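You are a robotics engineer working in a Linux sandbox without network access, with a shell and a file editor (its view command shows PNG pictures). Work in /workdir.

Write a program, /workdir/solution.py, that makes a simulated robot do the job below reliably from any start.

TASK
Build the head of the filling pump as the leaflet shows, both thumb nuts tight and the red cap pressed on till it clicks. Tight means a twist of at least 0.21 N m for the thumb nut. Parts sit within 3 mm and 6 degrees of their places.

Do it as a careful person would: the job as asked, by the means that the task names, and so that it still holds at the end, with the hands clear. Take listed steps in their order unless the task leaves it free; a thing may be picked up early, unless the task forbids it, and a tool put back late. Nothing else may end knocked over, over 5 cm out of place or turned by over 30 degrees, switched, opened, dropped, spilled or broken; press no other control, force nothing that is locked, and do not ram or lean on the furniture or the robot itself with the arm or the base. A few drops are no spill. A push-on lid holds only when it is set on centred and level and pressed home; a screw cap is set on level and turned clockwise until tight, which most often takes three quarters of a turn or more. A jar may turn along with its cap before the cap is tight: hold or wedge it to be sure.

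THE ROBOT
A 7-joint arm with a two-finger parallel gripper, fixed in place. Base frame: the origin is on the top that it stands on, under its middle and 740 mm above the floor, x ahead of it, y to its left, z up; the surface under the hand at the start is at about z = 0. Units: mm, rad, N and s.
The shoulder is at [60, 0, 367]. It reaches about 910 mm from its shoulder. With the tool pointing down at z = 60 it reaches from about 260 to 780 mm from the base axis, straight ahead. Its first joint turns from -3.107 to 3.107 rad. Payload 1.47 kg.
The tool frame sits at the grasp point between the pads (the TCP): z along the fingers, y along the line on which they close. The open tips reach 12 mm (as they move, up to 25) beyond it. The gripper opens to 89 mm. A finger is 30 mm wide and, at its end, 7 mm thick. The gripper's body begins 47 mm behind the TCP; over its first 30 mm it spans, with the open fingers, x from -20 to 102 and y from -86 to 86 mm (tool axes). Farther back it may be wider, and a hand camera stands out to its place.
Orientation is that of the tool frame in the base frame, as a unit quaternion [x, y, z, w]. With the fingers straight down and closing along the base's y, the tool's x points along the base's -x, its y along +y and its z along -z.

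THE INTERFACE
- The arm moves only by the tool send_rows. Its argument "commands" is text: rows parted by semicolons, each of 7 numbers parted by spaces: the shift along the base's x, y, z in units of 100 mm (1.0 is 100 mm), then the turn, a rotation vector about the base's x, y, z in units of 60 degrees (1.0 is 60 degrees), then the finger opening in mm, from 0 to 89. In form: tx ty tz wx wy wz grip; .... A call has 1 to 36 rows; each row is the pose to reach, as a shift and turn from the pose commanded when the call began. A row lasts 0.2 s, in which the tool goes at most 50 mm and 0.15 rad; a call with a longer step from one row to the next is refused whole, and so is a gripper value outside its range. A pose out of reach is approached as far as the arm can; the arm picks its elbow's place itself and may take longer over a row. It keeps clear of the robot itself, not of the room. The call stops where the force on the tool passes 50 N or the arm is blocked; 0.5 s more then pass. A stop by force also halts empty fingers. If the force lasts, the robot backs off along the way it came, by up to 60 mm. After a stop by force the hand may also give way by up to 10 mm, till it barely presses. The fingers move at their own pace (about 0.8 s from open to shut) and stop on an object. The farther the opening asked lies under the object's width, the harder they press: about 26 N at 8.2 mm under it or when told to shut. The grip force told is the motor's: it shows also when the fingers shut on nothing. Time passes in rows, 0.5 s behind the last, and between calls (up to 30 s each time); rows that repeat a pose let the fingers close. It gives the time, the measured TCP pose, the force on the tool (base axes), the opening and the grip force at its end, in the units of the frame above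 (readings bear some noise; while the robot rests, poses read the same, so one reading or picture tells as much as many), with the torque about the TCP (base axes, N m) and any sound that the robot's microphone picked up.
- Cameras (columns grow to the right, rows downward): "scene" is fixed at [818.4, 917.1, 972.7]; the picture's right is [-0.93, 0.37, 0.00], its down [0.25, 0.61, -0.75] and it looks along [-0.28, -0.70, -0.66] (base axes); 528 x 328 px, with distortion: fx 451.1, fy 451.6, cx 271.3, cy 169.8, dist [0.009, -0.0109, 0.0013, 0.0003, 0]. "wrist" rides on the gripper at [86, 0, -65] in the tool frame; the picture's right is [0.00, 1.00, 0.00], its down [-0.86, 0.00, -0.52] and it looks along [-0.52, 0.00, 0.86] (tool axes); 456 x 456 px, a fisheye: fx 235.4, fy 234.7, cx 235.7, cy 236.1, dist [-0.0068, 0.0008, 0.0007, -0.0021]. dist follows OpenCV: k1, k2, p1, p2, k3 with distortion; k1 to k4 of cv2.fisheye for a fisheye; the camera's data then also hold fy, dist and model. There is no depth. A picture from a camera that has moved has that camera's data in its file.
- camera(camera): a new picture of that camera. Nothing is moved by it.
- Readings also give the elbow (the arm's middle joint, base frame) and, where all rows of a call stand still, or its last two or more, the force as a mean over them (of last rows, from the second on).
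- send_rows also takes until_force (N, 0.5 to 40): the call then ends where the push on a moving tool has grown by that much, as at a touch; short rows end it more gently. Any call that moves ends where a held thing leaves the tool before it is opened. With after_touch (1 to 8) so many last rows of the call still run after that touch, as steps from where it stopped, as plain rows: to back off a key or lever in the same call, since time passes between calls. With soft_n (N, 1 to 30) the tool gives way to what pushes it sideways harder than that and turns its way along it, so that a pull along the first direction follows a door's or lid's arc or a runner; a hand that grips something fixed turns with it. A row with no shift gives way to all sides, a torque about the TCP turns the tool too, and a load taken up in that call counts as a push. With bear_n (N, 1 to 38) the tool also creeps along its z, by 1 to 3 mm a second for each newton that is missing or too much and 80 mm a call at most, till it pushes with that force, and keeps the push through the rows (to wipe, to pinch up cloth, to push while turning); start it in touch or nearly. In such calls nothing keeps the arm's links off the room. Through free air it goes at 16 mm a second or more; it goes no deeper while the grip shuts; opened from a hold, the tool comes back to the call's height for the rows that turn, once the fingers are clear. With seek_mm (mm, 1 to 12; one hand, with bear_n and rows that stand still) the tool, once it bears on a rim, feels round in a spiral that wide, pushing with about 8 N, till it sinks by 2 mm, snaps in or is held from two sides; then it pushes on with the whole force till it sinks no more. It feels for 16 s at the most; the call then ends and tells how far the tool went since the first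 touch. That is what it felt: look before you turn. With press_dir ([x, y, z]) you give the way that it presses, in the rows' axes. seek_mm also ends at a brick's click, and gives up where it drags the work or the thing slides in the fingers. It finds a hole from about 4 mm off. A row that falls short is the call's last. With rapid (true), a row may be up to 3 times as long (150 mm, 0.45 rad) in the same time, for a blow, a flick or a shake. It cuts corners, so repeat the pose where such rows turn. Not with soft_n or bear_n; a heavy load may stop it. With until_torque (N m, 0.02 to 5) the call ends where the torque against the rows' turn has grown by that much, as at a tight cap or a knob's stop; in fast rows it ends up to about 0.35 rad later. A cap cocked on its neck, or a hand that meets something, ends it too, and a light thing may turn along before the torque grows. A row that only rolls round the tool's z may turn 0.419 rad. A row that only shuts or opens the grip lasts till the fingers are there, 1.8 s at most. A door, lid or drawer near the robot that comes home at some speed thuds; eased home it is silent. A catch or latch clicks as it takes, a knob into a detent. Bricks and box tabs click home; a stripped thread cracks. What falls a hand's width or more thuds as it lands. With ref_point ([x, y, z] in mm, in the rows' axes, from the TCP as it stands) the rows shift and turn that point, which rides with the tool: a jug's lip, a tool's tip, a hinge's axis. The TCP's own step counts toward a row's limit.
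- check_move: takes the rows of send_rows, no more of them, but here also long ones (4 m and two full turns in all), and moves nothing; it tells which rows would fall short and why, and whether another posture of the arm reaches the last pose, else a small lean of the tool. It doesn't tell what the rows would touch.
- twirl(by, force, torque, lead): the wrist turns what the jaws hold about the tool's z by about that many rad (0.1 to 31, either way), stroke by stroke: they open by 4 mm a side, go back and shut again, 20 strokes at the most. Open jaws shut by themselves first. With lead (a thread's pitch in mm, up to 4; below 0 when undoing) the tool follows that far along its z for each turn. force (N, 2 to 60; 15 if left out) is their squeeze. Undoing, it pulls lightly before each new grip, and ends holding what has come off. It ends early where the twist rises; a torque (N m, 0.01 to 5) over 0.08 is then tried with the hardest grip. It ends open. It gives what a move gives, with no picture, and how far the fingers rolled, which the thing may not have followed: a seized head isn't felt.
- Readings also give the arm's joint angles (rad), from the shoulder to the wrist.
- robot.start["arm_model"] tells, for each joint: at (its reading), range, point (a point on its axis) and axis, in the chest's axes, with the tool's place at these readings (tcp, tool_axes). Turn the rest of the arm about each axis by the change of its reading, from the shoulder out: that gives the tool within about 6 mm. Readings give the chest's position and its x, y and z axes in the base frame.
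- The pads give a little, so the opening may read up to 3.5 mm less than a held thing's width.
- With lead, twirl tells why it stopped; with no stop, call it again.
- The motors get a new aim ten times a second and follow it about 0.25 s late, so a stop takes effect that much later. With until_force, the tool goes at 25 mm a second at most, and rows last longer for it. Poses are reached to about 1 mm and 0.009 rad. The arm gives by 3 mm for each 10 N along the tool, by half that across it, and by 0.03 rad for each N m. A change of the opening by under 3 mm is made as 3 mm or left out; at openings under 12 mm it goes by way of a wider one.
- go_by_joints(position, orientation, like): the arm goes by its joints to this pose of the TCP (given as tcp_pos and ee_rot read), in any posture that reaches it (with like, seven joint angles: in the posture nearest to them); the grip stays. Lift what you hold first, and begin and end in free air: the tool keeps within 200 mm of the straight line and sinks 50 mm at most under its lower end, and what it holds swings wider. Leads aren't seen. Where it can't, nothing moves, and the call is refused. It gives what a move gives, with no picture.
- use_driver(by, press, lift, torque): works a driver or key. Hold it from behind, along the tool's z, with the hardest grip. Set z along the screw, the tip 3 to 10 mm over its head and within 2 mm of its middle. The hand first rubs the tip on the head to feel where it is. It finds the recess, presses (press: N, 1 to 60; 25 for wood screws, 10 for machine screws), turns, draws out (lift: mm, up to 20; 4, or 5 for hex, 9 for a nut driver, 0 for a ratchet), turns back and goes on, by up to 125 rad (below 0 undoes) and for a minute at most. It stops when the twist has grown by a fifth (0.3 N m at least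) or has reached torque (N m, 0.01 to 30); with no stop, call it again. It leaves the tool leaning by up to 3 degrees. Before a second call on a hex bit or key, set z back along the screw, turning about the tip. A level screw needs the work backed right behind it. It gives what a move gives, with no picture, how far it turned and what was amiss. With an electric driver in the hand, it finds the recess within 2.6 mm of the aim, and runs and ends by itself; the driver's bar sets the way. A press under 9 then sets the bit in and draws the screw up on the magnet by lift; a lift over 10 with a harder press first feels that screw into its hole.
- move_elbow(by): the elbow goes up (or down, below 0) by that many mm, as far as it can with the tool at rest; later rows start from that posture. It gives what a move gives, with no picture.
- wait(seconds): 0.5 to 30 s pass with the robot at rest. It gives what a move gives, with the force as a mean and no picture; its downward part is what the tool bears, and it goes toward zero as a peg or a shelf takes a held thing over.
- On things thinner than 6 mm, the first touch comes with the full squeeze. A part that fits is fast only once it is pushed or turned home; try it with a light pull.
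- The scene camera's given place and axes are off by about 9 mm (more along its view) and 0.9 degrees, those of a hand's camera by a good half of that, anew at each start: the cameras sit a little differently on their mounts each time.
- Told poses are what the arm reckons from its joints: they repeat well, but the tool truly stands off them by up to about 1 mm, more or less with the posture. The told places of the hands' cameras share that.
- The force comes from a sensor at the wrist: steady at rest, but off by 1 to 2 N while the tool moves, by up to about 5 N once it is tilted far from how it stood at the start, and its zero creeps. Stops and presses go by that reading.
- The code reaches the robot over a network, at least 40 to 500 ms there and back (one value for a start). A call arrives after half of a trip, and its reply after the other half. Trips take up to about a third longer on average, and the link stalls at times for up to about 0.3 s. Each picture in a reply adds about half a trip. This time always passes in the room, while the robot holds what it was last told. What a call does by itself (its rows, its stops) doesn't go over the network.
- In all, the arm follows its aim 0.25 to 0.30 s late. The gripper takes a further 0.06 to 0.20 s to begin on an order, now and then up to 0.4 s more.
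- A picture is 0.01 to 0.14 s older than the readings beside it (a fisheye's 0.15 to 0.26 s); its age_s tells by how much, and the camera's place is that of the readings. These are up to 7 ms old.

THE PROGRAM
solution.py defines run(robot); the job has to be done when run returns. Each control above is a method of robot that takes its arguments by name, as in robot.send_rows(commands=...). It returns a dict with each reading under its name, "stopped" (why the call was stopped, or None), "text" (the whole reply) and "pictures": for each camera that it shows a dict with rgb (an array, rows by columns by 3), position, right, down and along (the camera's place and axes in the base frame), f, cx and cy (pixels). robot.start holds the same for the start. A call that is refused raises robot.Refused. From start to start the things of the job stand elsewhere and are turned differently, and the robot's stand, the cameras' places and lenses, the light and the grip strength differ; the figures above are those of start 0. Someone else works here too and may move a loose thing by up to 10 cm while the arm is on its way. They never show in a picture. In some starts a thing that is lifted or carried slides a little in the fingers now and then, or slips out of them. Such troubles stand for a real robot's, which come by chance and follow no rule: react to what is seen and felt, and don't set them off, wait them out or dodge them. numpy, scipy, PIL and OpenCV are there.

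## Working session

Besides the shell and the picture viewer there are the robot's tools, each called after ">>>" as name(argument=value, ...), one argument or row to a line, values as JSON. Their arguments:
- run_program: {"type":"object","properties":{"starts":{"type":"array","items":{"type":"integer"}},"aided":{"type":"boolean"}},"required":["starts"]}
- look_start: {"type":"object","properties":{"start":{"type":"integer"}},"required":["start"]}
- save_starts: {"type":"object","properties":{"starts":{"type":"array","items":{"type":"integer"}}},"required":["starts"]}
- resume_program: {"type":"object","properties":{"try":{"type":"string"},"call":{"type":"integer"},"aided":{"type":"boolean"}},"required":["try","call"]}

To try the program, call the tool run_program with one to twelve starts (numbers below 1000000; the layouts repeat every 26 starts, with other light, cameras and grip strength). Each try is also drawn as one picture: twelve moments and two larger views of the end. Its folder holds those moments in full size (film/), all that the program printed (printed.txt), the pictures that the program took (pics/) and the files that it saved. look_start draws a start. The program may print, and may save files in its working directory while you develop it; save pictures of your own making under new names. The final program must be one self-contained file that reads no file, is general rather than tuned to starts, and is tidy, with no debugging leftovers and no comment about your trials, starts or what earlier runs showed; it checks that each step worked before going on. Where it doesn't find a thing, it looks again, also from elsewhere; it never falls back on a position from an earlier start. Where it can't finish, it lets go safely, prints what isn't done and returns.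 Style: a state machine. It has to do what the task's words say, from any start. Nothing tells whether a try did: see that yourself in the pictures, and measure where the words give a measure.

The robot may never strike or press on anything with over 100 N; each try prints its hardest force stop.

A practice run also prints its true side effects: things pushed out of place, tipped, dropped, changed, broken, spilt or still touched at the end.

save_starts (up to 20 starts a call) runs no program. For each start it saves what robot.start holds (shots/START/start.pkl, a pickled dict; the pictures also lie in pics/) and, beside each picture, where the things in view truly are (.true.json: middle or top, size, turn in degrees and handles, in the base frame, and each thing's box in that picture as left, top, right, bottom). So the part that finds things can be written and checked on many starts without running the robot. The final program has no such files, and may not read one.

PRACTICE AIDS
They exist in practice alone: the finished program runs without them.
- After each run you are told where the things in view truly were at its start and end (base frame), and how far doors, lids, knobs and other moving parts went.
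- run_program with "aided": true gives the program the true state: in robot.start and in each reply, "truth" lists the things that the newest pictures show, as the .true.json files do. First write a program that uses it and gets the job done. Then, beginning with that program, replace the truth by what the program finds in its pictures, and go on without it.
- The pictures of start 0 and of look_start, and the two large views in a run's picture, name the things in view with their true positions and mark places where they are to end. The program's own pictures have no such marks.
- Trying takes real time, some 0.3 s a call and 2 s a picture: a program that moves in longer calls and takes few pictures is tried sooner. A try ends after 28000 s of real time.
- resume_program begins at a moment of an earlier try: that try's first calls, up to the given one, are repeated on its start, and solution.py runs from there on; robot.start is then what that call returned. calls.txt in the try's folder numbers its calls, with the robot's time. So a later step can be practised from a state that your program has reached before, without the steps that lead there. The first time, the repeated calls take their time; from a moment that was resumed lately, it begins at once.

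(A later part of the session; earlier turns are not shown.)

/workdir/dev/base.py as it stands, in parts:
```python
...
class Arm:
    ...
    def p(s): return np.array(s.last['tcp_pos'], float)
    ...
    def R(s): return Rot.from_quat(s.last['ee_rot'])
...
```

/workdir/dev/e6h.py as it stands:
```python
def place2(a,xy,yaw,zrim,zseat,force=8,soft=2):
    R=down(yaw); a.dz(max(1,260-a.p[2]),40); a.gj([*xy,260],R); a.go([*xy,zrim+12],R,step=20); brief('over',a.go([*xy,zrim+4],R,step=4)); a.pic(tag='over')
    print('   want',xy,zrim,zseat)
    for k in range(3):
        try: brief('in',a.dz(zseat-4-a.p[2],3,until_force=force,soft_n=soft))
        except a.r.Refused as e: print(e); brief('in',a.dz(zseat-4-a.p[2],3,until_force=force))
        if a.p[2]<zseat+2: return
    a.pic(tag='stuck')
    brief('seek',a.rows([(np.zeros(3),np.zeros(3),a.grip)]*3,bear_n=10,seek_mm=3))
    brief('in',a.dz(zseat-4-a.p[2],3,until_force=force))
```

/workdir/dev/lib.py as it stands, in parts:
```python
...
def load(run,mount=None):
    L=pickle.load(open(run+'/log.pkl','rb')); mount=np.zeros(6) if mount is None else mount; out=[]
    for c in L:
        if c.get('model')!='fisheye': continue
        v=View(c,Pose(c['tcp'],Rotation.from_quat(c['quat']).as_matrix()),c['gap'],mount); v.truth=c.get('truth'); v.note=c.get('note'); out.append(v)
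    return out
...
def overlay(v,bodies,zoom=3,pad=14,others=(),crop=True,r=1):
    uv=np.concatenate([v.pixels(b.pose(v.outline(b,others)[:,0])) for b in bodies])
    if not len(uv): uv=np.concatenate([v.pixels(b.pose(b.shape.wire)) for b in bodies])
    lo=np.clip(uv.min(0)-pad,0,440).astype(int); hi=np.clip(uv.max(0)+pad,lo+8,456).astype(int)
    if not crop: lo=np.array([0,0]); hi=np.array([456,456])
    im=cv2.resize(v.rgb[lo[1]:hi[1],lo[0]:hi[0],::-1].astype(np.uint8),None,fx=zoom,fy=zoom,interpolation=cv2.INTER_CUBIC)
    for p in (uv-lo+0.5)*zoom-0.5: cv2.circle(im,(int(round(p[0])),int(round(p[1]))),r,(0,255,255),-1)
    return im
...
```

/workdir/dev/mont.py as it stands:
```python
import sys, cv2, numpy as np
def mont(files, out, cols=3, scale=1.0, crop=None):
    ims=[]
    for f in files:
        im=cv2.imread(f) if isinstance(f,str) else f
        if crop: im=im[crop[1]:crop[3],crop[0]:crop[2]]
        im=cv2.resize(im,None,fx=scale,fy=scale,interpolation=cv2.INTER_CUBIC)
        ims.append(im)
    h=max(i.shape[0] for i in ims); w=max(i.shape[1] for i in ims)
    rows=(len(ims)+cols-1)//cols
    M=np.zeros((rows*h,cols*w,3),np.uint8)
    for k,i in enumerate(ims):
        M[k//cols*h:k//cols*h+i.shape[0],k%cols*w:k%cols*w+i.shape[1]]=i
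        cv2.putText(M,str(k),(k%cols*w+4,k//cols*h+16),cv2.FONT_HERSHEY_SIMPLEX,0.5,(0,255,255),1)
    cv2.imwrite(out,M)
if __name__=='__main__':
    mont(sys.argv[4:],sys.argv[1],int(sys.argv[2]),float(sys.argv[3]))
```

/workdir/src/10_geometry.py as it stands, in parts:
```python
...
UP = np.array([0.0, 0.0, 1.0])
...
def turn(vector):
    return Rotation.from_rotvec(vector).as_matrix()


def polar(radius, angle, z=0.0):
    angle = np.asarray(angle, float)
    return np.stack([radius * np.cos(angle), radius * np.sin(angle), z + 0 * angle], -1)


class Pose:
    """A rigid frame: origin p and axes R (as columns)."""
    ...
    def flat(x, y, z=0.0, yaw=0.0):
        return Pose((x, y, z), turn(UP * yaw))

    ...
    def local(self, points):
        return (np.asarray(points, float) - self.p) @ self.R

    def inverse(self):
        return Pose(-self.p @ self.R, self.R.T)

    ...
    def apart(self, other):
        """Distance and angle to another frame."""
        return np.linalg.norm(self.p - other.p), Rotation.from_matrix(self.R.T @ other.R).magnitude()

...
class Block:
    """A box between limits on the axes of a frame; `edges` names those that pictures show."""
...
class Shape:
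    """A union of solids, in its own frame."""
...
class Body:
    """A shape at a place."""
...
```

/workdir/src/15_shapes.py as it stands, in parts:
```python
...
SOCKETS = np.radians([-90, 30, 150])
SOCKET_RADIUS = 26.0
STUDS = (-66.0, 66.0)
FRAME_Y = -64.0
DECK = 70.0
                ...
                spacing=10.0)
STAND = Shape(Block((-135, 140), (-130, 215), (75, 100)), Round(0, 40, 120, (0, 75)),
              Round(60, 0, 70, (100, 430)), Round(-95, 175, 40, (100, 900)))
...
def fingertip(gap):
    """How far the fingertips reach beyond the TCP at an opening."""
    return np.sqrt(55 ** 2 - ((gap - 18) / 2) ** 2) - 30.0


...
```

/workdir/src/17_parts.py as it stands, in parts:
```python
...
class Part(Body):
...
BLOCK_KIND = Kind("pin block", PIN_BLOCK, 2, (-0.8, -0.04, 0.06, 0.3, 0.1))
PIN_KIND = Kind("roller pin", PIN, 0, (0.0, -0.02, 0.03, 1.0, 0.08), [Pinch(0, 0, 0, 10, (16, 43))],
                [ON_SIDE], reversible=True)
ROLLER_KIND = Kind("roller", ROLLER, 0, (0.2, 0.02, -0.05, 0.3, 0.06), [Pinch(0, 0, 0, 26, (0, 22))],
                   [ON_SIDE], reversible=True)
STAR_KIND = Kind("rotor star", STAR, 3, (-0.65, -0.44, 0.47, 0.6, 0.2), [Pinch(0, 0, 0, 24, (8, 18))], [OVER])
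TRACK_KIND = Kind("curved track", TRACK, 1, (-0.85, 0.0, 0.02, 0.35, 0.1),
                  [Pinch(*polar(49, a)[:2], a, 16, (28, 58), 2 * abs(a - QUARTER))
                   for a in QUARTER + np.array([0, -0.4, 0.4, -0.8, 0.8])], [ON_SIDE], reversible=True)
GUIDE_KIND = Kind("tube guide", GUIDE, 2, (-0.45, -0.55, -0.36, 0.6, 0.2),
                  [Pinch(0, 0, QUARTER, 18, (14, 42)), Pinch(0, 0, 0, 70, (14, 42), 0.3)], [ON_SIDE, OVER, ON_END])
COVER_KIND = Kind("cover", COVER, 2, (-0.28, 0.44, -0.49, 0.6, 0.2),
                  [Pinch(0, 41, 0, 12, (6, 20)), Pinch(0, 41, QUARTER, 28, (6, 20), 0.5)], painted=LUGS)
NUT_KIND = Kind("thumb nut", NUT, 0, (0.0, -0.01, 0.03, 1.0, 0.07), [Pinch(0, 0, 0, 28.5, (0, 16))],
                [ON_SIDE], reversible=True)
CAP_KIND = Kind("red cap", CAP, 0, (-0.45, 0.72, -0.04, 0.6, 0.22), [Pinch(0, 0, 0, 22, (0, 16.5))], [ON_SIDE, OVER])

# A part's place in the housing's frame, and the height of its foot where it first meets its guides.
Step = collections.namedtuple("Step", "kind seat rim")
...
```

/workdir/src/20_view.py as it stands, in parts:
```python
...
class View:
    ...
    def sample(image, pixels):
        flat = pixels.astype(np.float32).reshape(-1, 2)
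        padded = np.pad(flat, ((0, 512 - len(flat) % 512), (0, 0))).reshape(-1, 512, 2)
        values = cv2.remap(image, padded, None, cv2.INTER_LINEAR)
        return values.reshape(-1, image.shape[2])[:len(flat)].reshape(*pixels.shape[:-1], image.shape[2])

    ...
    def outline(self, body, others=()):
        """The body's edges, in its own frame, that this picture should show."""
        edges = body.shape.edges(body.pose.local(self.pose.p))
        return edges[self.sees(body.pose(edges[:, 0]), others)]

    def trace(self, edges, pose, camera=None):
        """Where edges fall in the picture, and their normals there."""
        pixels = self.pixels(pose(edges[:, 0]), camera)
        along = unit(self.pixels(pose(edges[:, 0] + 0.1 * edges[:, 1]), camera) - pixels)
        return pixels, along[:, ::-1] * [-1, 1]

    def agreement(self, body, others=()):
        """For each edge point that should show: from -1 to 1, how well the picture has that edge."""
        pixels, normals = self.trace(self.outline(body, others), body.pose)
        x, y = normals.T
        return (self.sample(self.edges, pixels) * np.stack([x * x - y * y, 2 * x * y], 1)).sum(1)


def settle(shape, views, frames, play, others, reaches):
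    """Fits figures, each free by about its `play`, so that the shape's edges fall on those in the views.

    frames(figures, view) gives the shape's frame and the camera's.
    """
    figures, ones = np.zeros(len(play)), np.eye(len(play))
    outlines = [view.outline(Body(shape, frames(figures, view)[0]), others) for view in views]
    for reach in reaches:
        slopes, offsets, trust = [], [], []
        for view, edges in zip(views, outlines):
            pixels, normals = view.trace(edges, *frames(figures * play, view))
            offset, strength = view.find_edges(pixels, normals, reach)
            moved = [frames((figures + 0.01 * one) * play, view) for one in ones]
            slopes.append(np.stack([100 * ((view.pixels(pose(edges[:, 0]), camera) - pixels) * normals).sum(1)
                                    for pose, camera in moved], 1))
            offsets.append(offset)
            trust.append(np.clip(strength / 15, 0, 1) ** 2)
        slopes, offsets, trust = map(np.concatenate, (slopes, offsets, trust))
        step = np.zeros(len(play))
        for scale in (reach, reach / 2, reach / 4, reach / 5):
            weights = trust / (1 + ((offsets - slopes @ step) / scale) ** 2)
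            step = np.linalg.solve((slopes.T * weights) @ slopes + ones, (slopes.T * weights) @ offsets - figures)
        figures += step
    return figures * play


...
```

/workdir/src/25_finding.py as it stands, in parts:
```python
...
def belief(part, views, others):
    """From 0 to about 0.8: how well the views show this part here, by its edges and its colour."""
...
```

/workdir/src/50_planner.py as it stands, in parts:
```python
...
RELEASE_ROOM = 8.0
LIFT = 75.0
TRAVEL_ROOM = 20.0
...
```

```bash
cd /workdir; sed -i 's/^LIFT = 75.0/LIFT = 95.0/' src/50_planner.py
python - <<'E'
s=open('src/17_parts.py').read()
a=s.index("# A part's place in the housing")
s=s[:a]+'''KINDS = [BLOCK_KIND, ROLLER_KIND, STAR_KIND, TRACK_KIND, GUIDE_KIND, COVER_KIND, NUT_KIND, CAP_KIND, PIN_KIND]

# The leaflet's steps: a part's seat in the housing's frame, how far above it the part first meets its
# guides, and how far above it the part comes to rest before it is screwed or pressed home.
Step = collections.namedtuple("Step", "kind seat rim rest", defaults=[0.0])
STEPS = [
    *[Step(PIN_KIND, Pose(polar(SOCKET_RADIUS, a, 75)), 11) for a in SOCKETS],
    *[Step(ROLLER_KIND, Pose(polar(SOCKET_RADIUS, a, 86)), 33) for a in SOCKETS],
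    Step(STAR_KIND, Pose((0, 0, 108)), 41),
    Step(TRACK_KIND, Pose((0, 0, DECK)), 80.5),
    Step(GUIDE_KIND, Pose((0, FRAME_Y, DECK)), 8.5),
    Step(COVER_KIND, Pose((0, 0, 128)), 22.5),
    *[Step(NUT_KIND, Pose((x, 0, 134)), 16.5, 7.2) for x in STUDS],
    Step(CAP_KIND, Pose((0, 0, 136)), 13, 10),
]
'''
open('src/17_parts.py','w').write(s)
s=open('src/15_shapes.py').read()
s=s.replace('''STAND = Shape(''','''BACKDROP = Shape(Block((-900, 900), (390, 400), (0, 900)))
STAND = Shape(''')
open('src/15_shapes.py','w').write(s)
E
cat >> src/25_finding.py <<'E'


def fit_in_hand(kind, hold, view):
    """The held part's frame in the tool's, allowing for a slide along the pads or a turn between them."""
    pivot = Pose((0, 0, view.tool.local(view.tool(hold(kind.shape.middle)))[2]))
    pivot = Pose((0, 0, min(pivot.p[2], 16.0)))

    def moved(base, figures):
        x, z, pitch, y, roll, spin = figures
        return pivot @ Pose((x, y, z), turn([roll, pitch, 0])) @ pivot.inverse() @ base @ Pose.flat(0, 0, 0, spin)

    def fitted(base):
        play = (2, 2, 0.05, 0.5, 0.01, 0.06 if kind is STAR_KIND else 0.01)
        figures = settle(kind.shape, [view], lambda f, _: (view.tool @ moved(base, f), view.pose), play, [],
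                         (4, 3, 2, 1.5, 1.5))
        return moved(base, figures)

    edges = view.outline(Body(kind.shape, view.tool @ hold))
    shifts = np.array(list(itertools.product(np.arange(-12, 12.1, 1.2), [0], np.arange(-12, 16.1, 1.2))))
    starts = []
    for pitch in np.arange(-0.6, 0.61, 0.06):
        pose = view.tool @ moved(hold, (0, 0, pitch, 0, 0, 0))
        _, normals = view.trace(edges, pose)
        pixels = view.pixels(pose(edges[:, 0]) + (shifts @ view.tool.R.T)[:, None])
        scores = view.accord(pixels, normals).sum(1)
        x, _, z = shifts[np.argmax(scores)]
        starts.append((scores.max(), (x, z, pitch, 0, 0, 0)))
    holds = [fitted(hold)] + [fitted(moved(hold, figures)) for _, figures in sorted(starts, reverse=True)[:3]]
    beliefs = [belief(Part(kind, view.tool @ each), [view], []) for each in holds]
    best = np.argmax(np.array(beliefs) - [0, 0.05, 0.05, 0.05])
    return holds[best], beliefs[best]
E
python - <<'E'
s=open('src/25_finding.py').read()
s=s.replace('''    pivot = Pose((0, 0, view.tool.local(view.tool(hold(kind.shape.middle)))[2]))
    pivot = Pose((0, 0, min(pivot.p[2], 16.0)))
''','''    pivot = Pose((0, 0, 16))
''')
open('src/25_finding.py','w').write(s)
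s=open('src/20_view.py').read()
a=s.index('    def agreement('); b=s.index('def settle(')
s=s[:a]+'''    def accord(self, pixels, normals):
        """From -1 to 1: how clearly the picture has edges with these normals at these pixels."""
        x, y = normals.T
        return (self.sample(self.edges, pixels) * np.stack([x * x - y * y, 2 * x * y], 1)).sum(-1)

    def agreement(self, body, others=()):
        return self.accord(*self.trace(self.outline(body, others), body.pose))


'''+s[b:]
open('src/20_view.py','w').write(s)
E
grep -n "pic(" dev/e5.py dev/e5h.py dev/e6.py dev/e6h.py dev/base.py | head -20; python - <<'E'
import pickle
for r in ('008','009','010'):
    L=pickle.load(open(f'runs/{r}_start20/log.pkl','rb'))
    print(r,[(i,c.get('tag'),round(c['gap'],1),round(c['tcp'][2])) for i,c in enumerate(L)])
E
```

```text
dev/e5h.py:16:        brief('above',a.go([*xy,z+25],R,step=10)); a.pic(tag='pre')
dev/e5h.py:17:        brief('down',a.dz(z-a.p[2],5,until_force=8)); brief('grip',a.hand(max(0,w-10))); z=a.p[2]; brief('lift',a.dz(40,10)); a.pic(tag='held'); return z
dev/e5h.py:19:        R=down(yaw); a.dz(max(1,240-a.p[2]),40); a.gj([*xy,240],R); a.go([*xy,zrim+12],R,step=20); brief('over',a.go([*xy,zrim+4],R,step=4)); a.pic(tag='over')
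dev/e5h.py:25:        brief('open',a.hand(w+6)); brief('up',a.dz(40,10)); a.pic(tag='after')
dev/e6.py:2:    R=down(yaw); a.dz(max(1,260-a.p[2]),40); a.gj([*xy,260],R); a.go([*xy,zrim+12],R,step=20); brief('over',a.go([*xy,zrim+4],R,step=4)); a.pic(tag='over')
dev/e6.py:8:    a.pic(tag='stuck')
dev/e6.py:25:            a.last=robot.twirl(by=12,lead=1.25,torque=0.3); brief('twirl',a.last); a.pic(tag='twirl')
dev/e6h.py:2:    R=down(yaw); a.dz(max(1,260-a.p[2]),40); a.gj([*xy,260],R); a.go([*xy,zrim+12],R,step=20); brief('over',a.go([*xy,zrim+4],R,step=4)); a.pic(tag='over')
dev/e6h.py:8:    a.pic(tag='stuck')
dev/base.py:28:    def pic(s, cam='wrist', tag=''):
008 [(0, 'pre', 24.3, 79), (1, 'held', 9.9, 95), (2, 'over', 9.9, 141), (3, 'after', 15.7, 166), (4, 'pre', 23.7, 80), (5, 'held', 9.9, 95), (6, 'over', 9.9, 141), (7, 'after', 15.7, 161), (8, 'pre', 23.7, 81), (9, 'held', 9.9, 95), (10, 'over', 9.9, 141), (11, 'after', 15.7, 166), (12, 'pre', 39.7, 56), (13, 'held', 25.6, 70), (14, 'over', 25.6, 155), (15, 'after', 31.7, 157), (16, 'pre', 39.7, 55), (17, 'held', 25.6, 70), (18, 'over', 25.6, 155), (19, 'after', 31.7, 157), (20, 'pre', 39.7, 56), (21, 'held', 25.6, 71), (22, 'over', 25.6, 155), (23, 'after', 31.7, 156)]
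009 [(0, 'pre', 37.6, 60), (1, 'held', 24.0, 74), (2, 'over', 24.0, 188), (3, 'after', 30.1, 182), (4, 'pre', 30.1, 90), (5, 'held', 16.3, 105), (6, 'over', 16.3, 221), (7, 'after', 23.2, 176), (8, 'pre', 25.9, 80), (9, 'held', 17.9, 95), (10, 'over', 17.9, 138), (11, 'after', 24.0, 164), (12, 'pre', 24.0, 57), (13, 'held', 12.0, 70), (14, 'over', 12.0, 187), (15, 'after', 16.3, 199), (16, 'pre', 43.5, 54), (17, 'held', 28.0, 69), (18, 'over', 28.0, 186), (19, 'twirl', 42.4, 172), (20, 'twirl', 42.4, 169), (21, 'twirl', 42.4, 167)]
010 [(0, 'after', 39.7, 205), (1, 'pre', 42.4, 56), (2, 'held', 28.8, 70), (3, 'over', 28.8, 184), (4, 'on', 28.8, 170), (5, 'after', 39.7, 207), (6, 'pre', 35.2, 53), (7, 'held', 21.6, 69), (8, 'over', 21.6, 184), (9, 'after', 27.5, 200)]
```

```bash
cd /workdir; cat > dev/t14.py <<'E'
exec(open('dev/lib.py').read())
m=np.array([0.52,-3.56,-3.09,-0.0067,0.0074,-0.0034])
A=load('runs/008_start20',m);B=load('runs/009_start20',m);C=load('runs/010_start20',m)
def holds(kind,low,xs=(0,),pi=0):
    p=kind.pinches[pi]
    return [(Pose.flat(p.x,p.y,0,p.yaw+side-QUARTER)@Pose((x,0,low),turn([0,np.pi,0]))@Pose(-fingertip(p.width)*UP)).inverse() for side in (0,np.pi) for x in xs]
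cases=[(A[i],PIN_KIND,holds(PIN_KIND,26)) for i in (1,2,6,10)]+[(A[i],ROLLER_KIND,holds(ROLLER_KIND,6)) for i in (13,14,18)]+[(B[i],STAR_KIND,holds(STAR_KIND,9.5,(9,-9))) for i in (1,2)]+[(B[i],TRACK_KIND,holds(TRACK_KIND,40)) for i in (5,6)]+[(B[i],GUIDE_KIND,holds(GUIDE_KIND,30)) for i in (9,10)]+[(B[i],COVER_KIND,holds(COVER_KIND,7)) for i in (13,14)]+[(B[i],NUT_KIND,holds(NUT_KIND,5)) for i in (17,18)]+[(C[i],CAP_KIND,holds(CAP_KIND,4)) for i in (7,8)]
ims=[]; rng=np.random.default_rng(0)
for v,k,hs in cases:
    t0=time.time()
    r=[(*fit_in_hand(k,h,v),h) for h in hs]; h,b,h0=max(r,key=lambda x:x[1]-0.01*x[0].apart(x[2])[0])
    d=h.p-h0.p; rv=np.degrees(Rotation.from_matrix(h.R@h0.R.T).as_rotvec())
    rec=[]
    for _ in range(4):
        piv=Pose((0,0,16)); hp=piv@Pose((rng.uniform(-6,6),0,rng.uniform(-8,6)),turn([0,rng.uniform(-.3,.3),0]))@piv.inverse()@h0
        h2,b2=fit_in_hand(k,hp,v); rec.append('%.1f/%.1f'%(h2.apart(h)[0],np.degrees(h2.apart(h)[1])))
    print(k.name,'b%.2f'%b,d,rv,len(v.outline(Body(k.shape,v.tool@h))),rec,'%.1fs'%(time.time()-t0))
    im=overlay(v,[Body(k.shape,v.tool@h)],2,pad=20); f=min(1,300/max(im.shape)); ims.append(cv2.resize(im,None,fx=f,fy=f,interpolation=cv2.INTER_AREA))
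mont(ims,'v/a.png',5,1)
E
python dev/t14.py
```

```text
roller pin b0.36 [ 0.34 -0.67  0.72] [0.35 0.1  0.  ] 39 ['38.2/38.1', '2.3/14.1', '0.4/0.6', '35.0/50.9'] 0.8s
roller pin b0.58 [-1.06  0.12 -0.45] [-0.14 -0.02 -0.  ] 46 ['5.3/2.7', '4.5/2.2', '10.9/5.7', '3.8/2.6'] 0.8s
roller pin b0.57 [ 1.96 -0.46  2.44] [0.16 6.04 0.01] 41 ['0.3/0.0', '2.7/1.5', '11.1/36.9', '3.8/9.5'] 0.8s
roller pin b0.51 [ 5.53 -0.19  4.08] [ 0.32 -9.56 -0.03] 51 ['2.1/4.1', '0.4/0.5', '1.6/2.8', '0.5/0.4'] 0.7s
roller b0.23 [-0.58 -0.55  0.18] [-0.05 -1.16  0.  ] 68 ['0.4/0.8', '0.8/1.4', '0.7/1.3', '0.9/1.4'] 0.8s
roller b0.59 [-1.05  0.22 -0.08] [-0.06 -1.26  0.  ] 69 ['1.0/0.4', '0.4/0.1', '0.6/0.0', '0.5/0.0'] 1.0s
roller b0.44 [ 0.39 -0.67  0.25] [-0.11 -1.11  0.  ] 66 ['3.4/1.3', '0.4/0.6', '0.3/0.3', '0.5/0.6'] 0.9s
rotor star b0.75 [-0.42 -0.42 -0.7 ] [ 0.03 -1.61 -0.54] 125 ['0.2/0.8', '4.0/3.5', '0.1/0.3', '1.3/0.9'] 1.9s
rotor star b0.60 [-0.31  0.49 -0.41] [ 0.   -1.4   0.23] 125 ['1.2/1.0', '0.5/1.3', '0.1/0.1', '0.7/1.0'] 2.7s
curved track b0.84 [-1.26 -0.06  0.46] [-0.05 -0.18  1.42] 148 ['0.0/0.0', '0.1/0.0', '0.0/0.1', '0.0/0.1'] 1.8s
curved track b0.75 [-0.93  0.3   0.53] [-0.02 -0.29  1.34] 148 ['0.1/0.0', '0.1/0.1', '0.1/0.1', '0.1/0.1'] 1.9s
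tube guide b0.72 [-11.66  -0.72   1.47] [-0.06 -0.37 -0.34] 123 ['1.2/0.3', '0.9/0.3', '1.2/0.3', '0.6/0.1'] 1.8s
tube guide b0.63 [-10.73  -0.46   1.05] [-0.06 -0.59 -0.43] 124 ['0.3/0.0', '3.2/9.3', '0.2/0.1', '3.4/9.4'] 1.8s
cover b0.69 [-0.88 -0.1  -0.81] [-0.01  0.1  -0.16] 150 ['0.6/0.4', '0.1/0.1', '0.1/0.0', '0.1/0.1'] 1.9s
cover b0.72 [-1.1   0.01 -0.51] [-0.2  -0.31 -0.29] 149 ['0.1/0.0', '0.1/0.0', '0.1/0.0', '0.1/0.1'] 1.9s
thumb nut b0.71 [-11.9   -0.14   6.61] [  0.03 -10.06  -0.  ] 68 ['1.1/1.0', '0.7/1.0', '0.5/0.8', '0.1/0.5'] 1.0s
thumb nut b0.41 [ 3.16  0.04 -2.66] [0.05 2.07 0.  ] 59 ['0.6/0.4', '0.6/0.4', '0.4/0.7', '2.1/0.5'] 0.9s
red cap b0.31 [-1.21 -0.05  1.6 ] [ 0.01  0.95 -0.  ] 67 ['2.3/0.9', '2.6/0.6', '2.0/0.4', '2.9/1.2'] 0.9s
red cap b0.40 [ 0.19 -0.61  1.5 ] [-0.    0.96 -0.  ] 57 ['1.9/0.4', '1.4/0.6', '1.4/1.1', '1.8/1.0'] 0.9s
```

View /workdir/v/a.png

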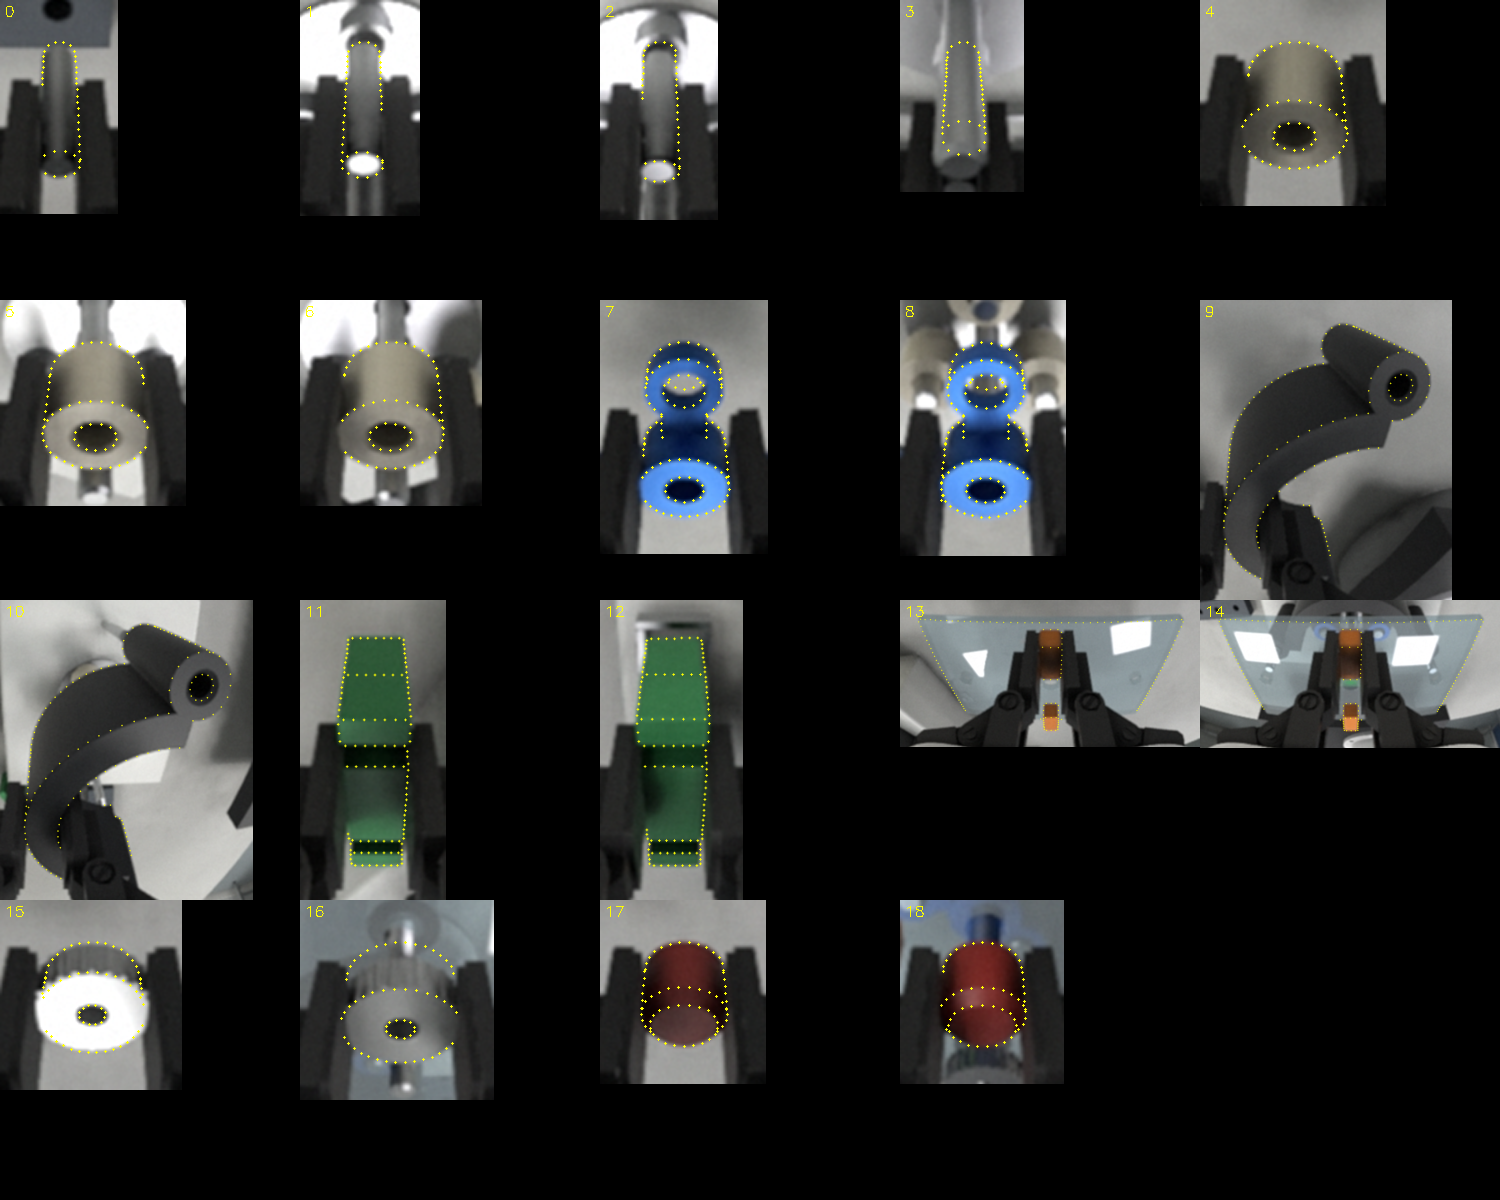

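```bash
cd /workdir; grep -n "guide\|18" dev/e6.py | head -5; cat > dev/t15.py <<'E'
exec(open('dev/lib.py').read())
m=np.array([0.52,-3.56,-3.09,-0.0067,0.0074,-0.0034])
A=load('runs/005_start20',m);B=load('runs/009_start20',m);C=load('runs/010_start20',m)
ims=[]
def crop(v,p,z=5,h=45):
    u=v.pixels(np.array(p,float)).astype(int); im=v.rgb[max(0,u[1]-h):u[1]+h,max(0,u[0]-h):u[0]+h,::-1]
    return cv2.resize((255*(im/255)**0.7).astype(np.uint8),None,fx=z*45/h*0.8,fy=z*45/h*0.8,interpolation=cv2.INTER_CUBIC)
for v in (B[16],C[1]): ims.append(crop(v,[*v.tool.p[:2],8]))
for v in (B[17],C[2],C[4],B[21]): ims.append(crop(v,v.tool((0,0,22))))
for v in (C[0],C[9]): ims.append(crop(v,[355.3,-16,142],h=30))
mont(ims,'v/a.png',4,1)
E
python dev/t15.py
```

```text
18:        A=r(-151.3); z=a.pick(np.array([424,180])-10*u(A),A,18,30,op=8)
19:        place2(a,H(-10,-64),HA,z+79,z+70); a.release(18)
```

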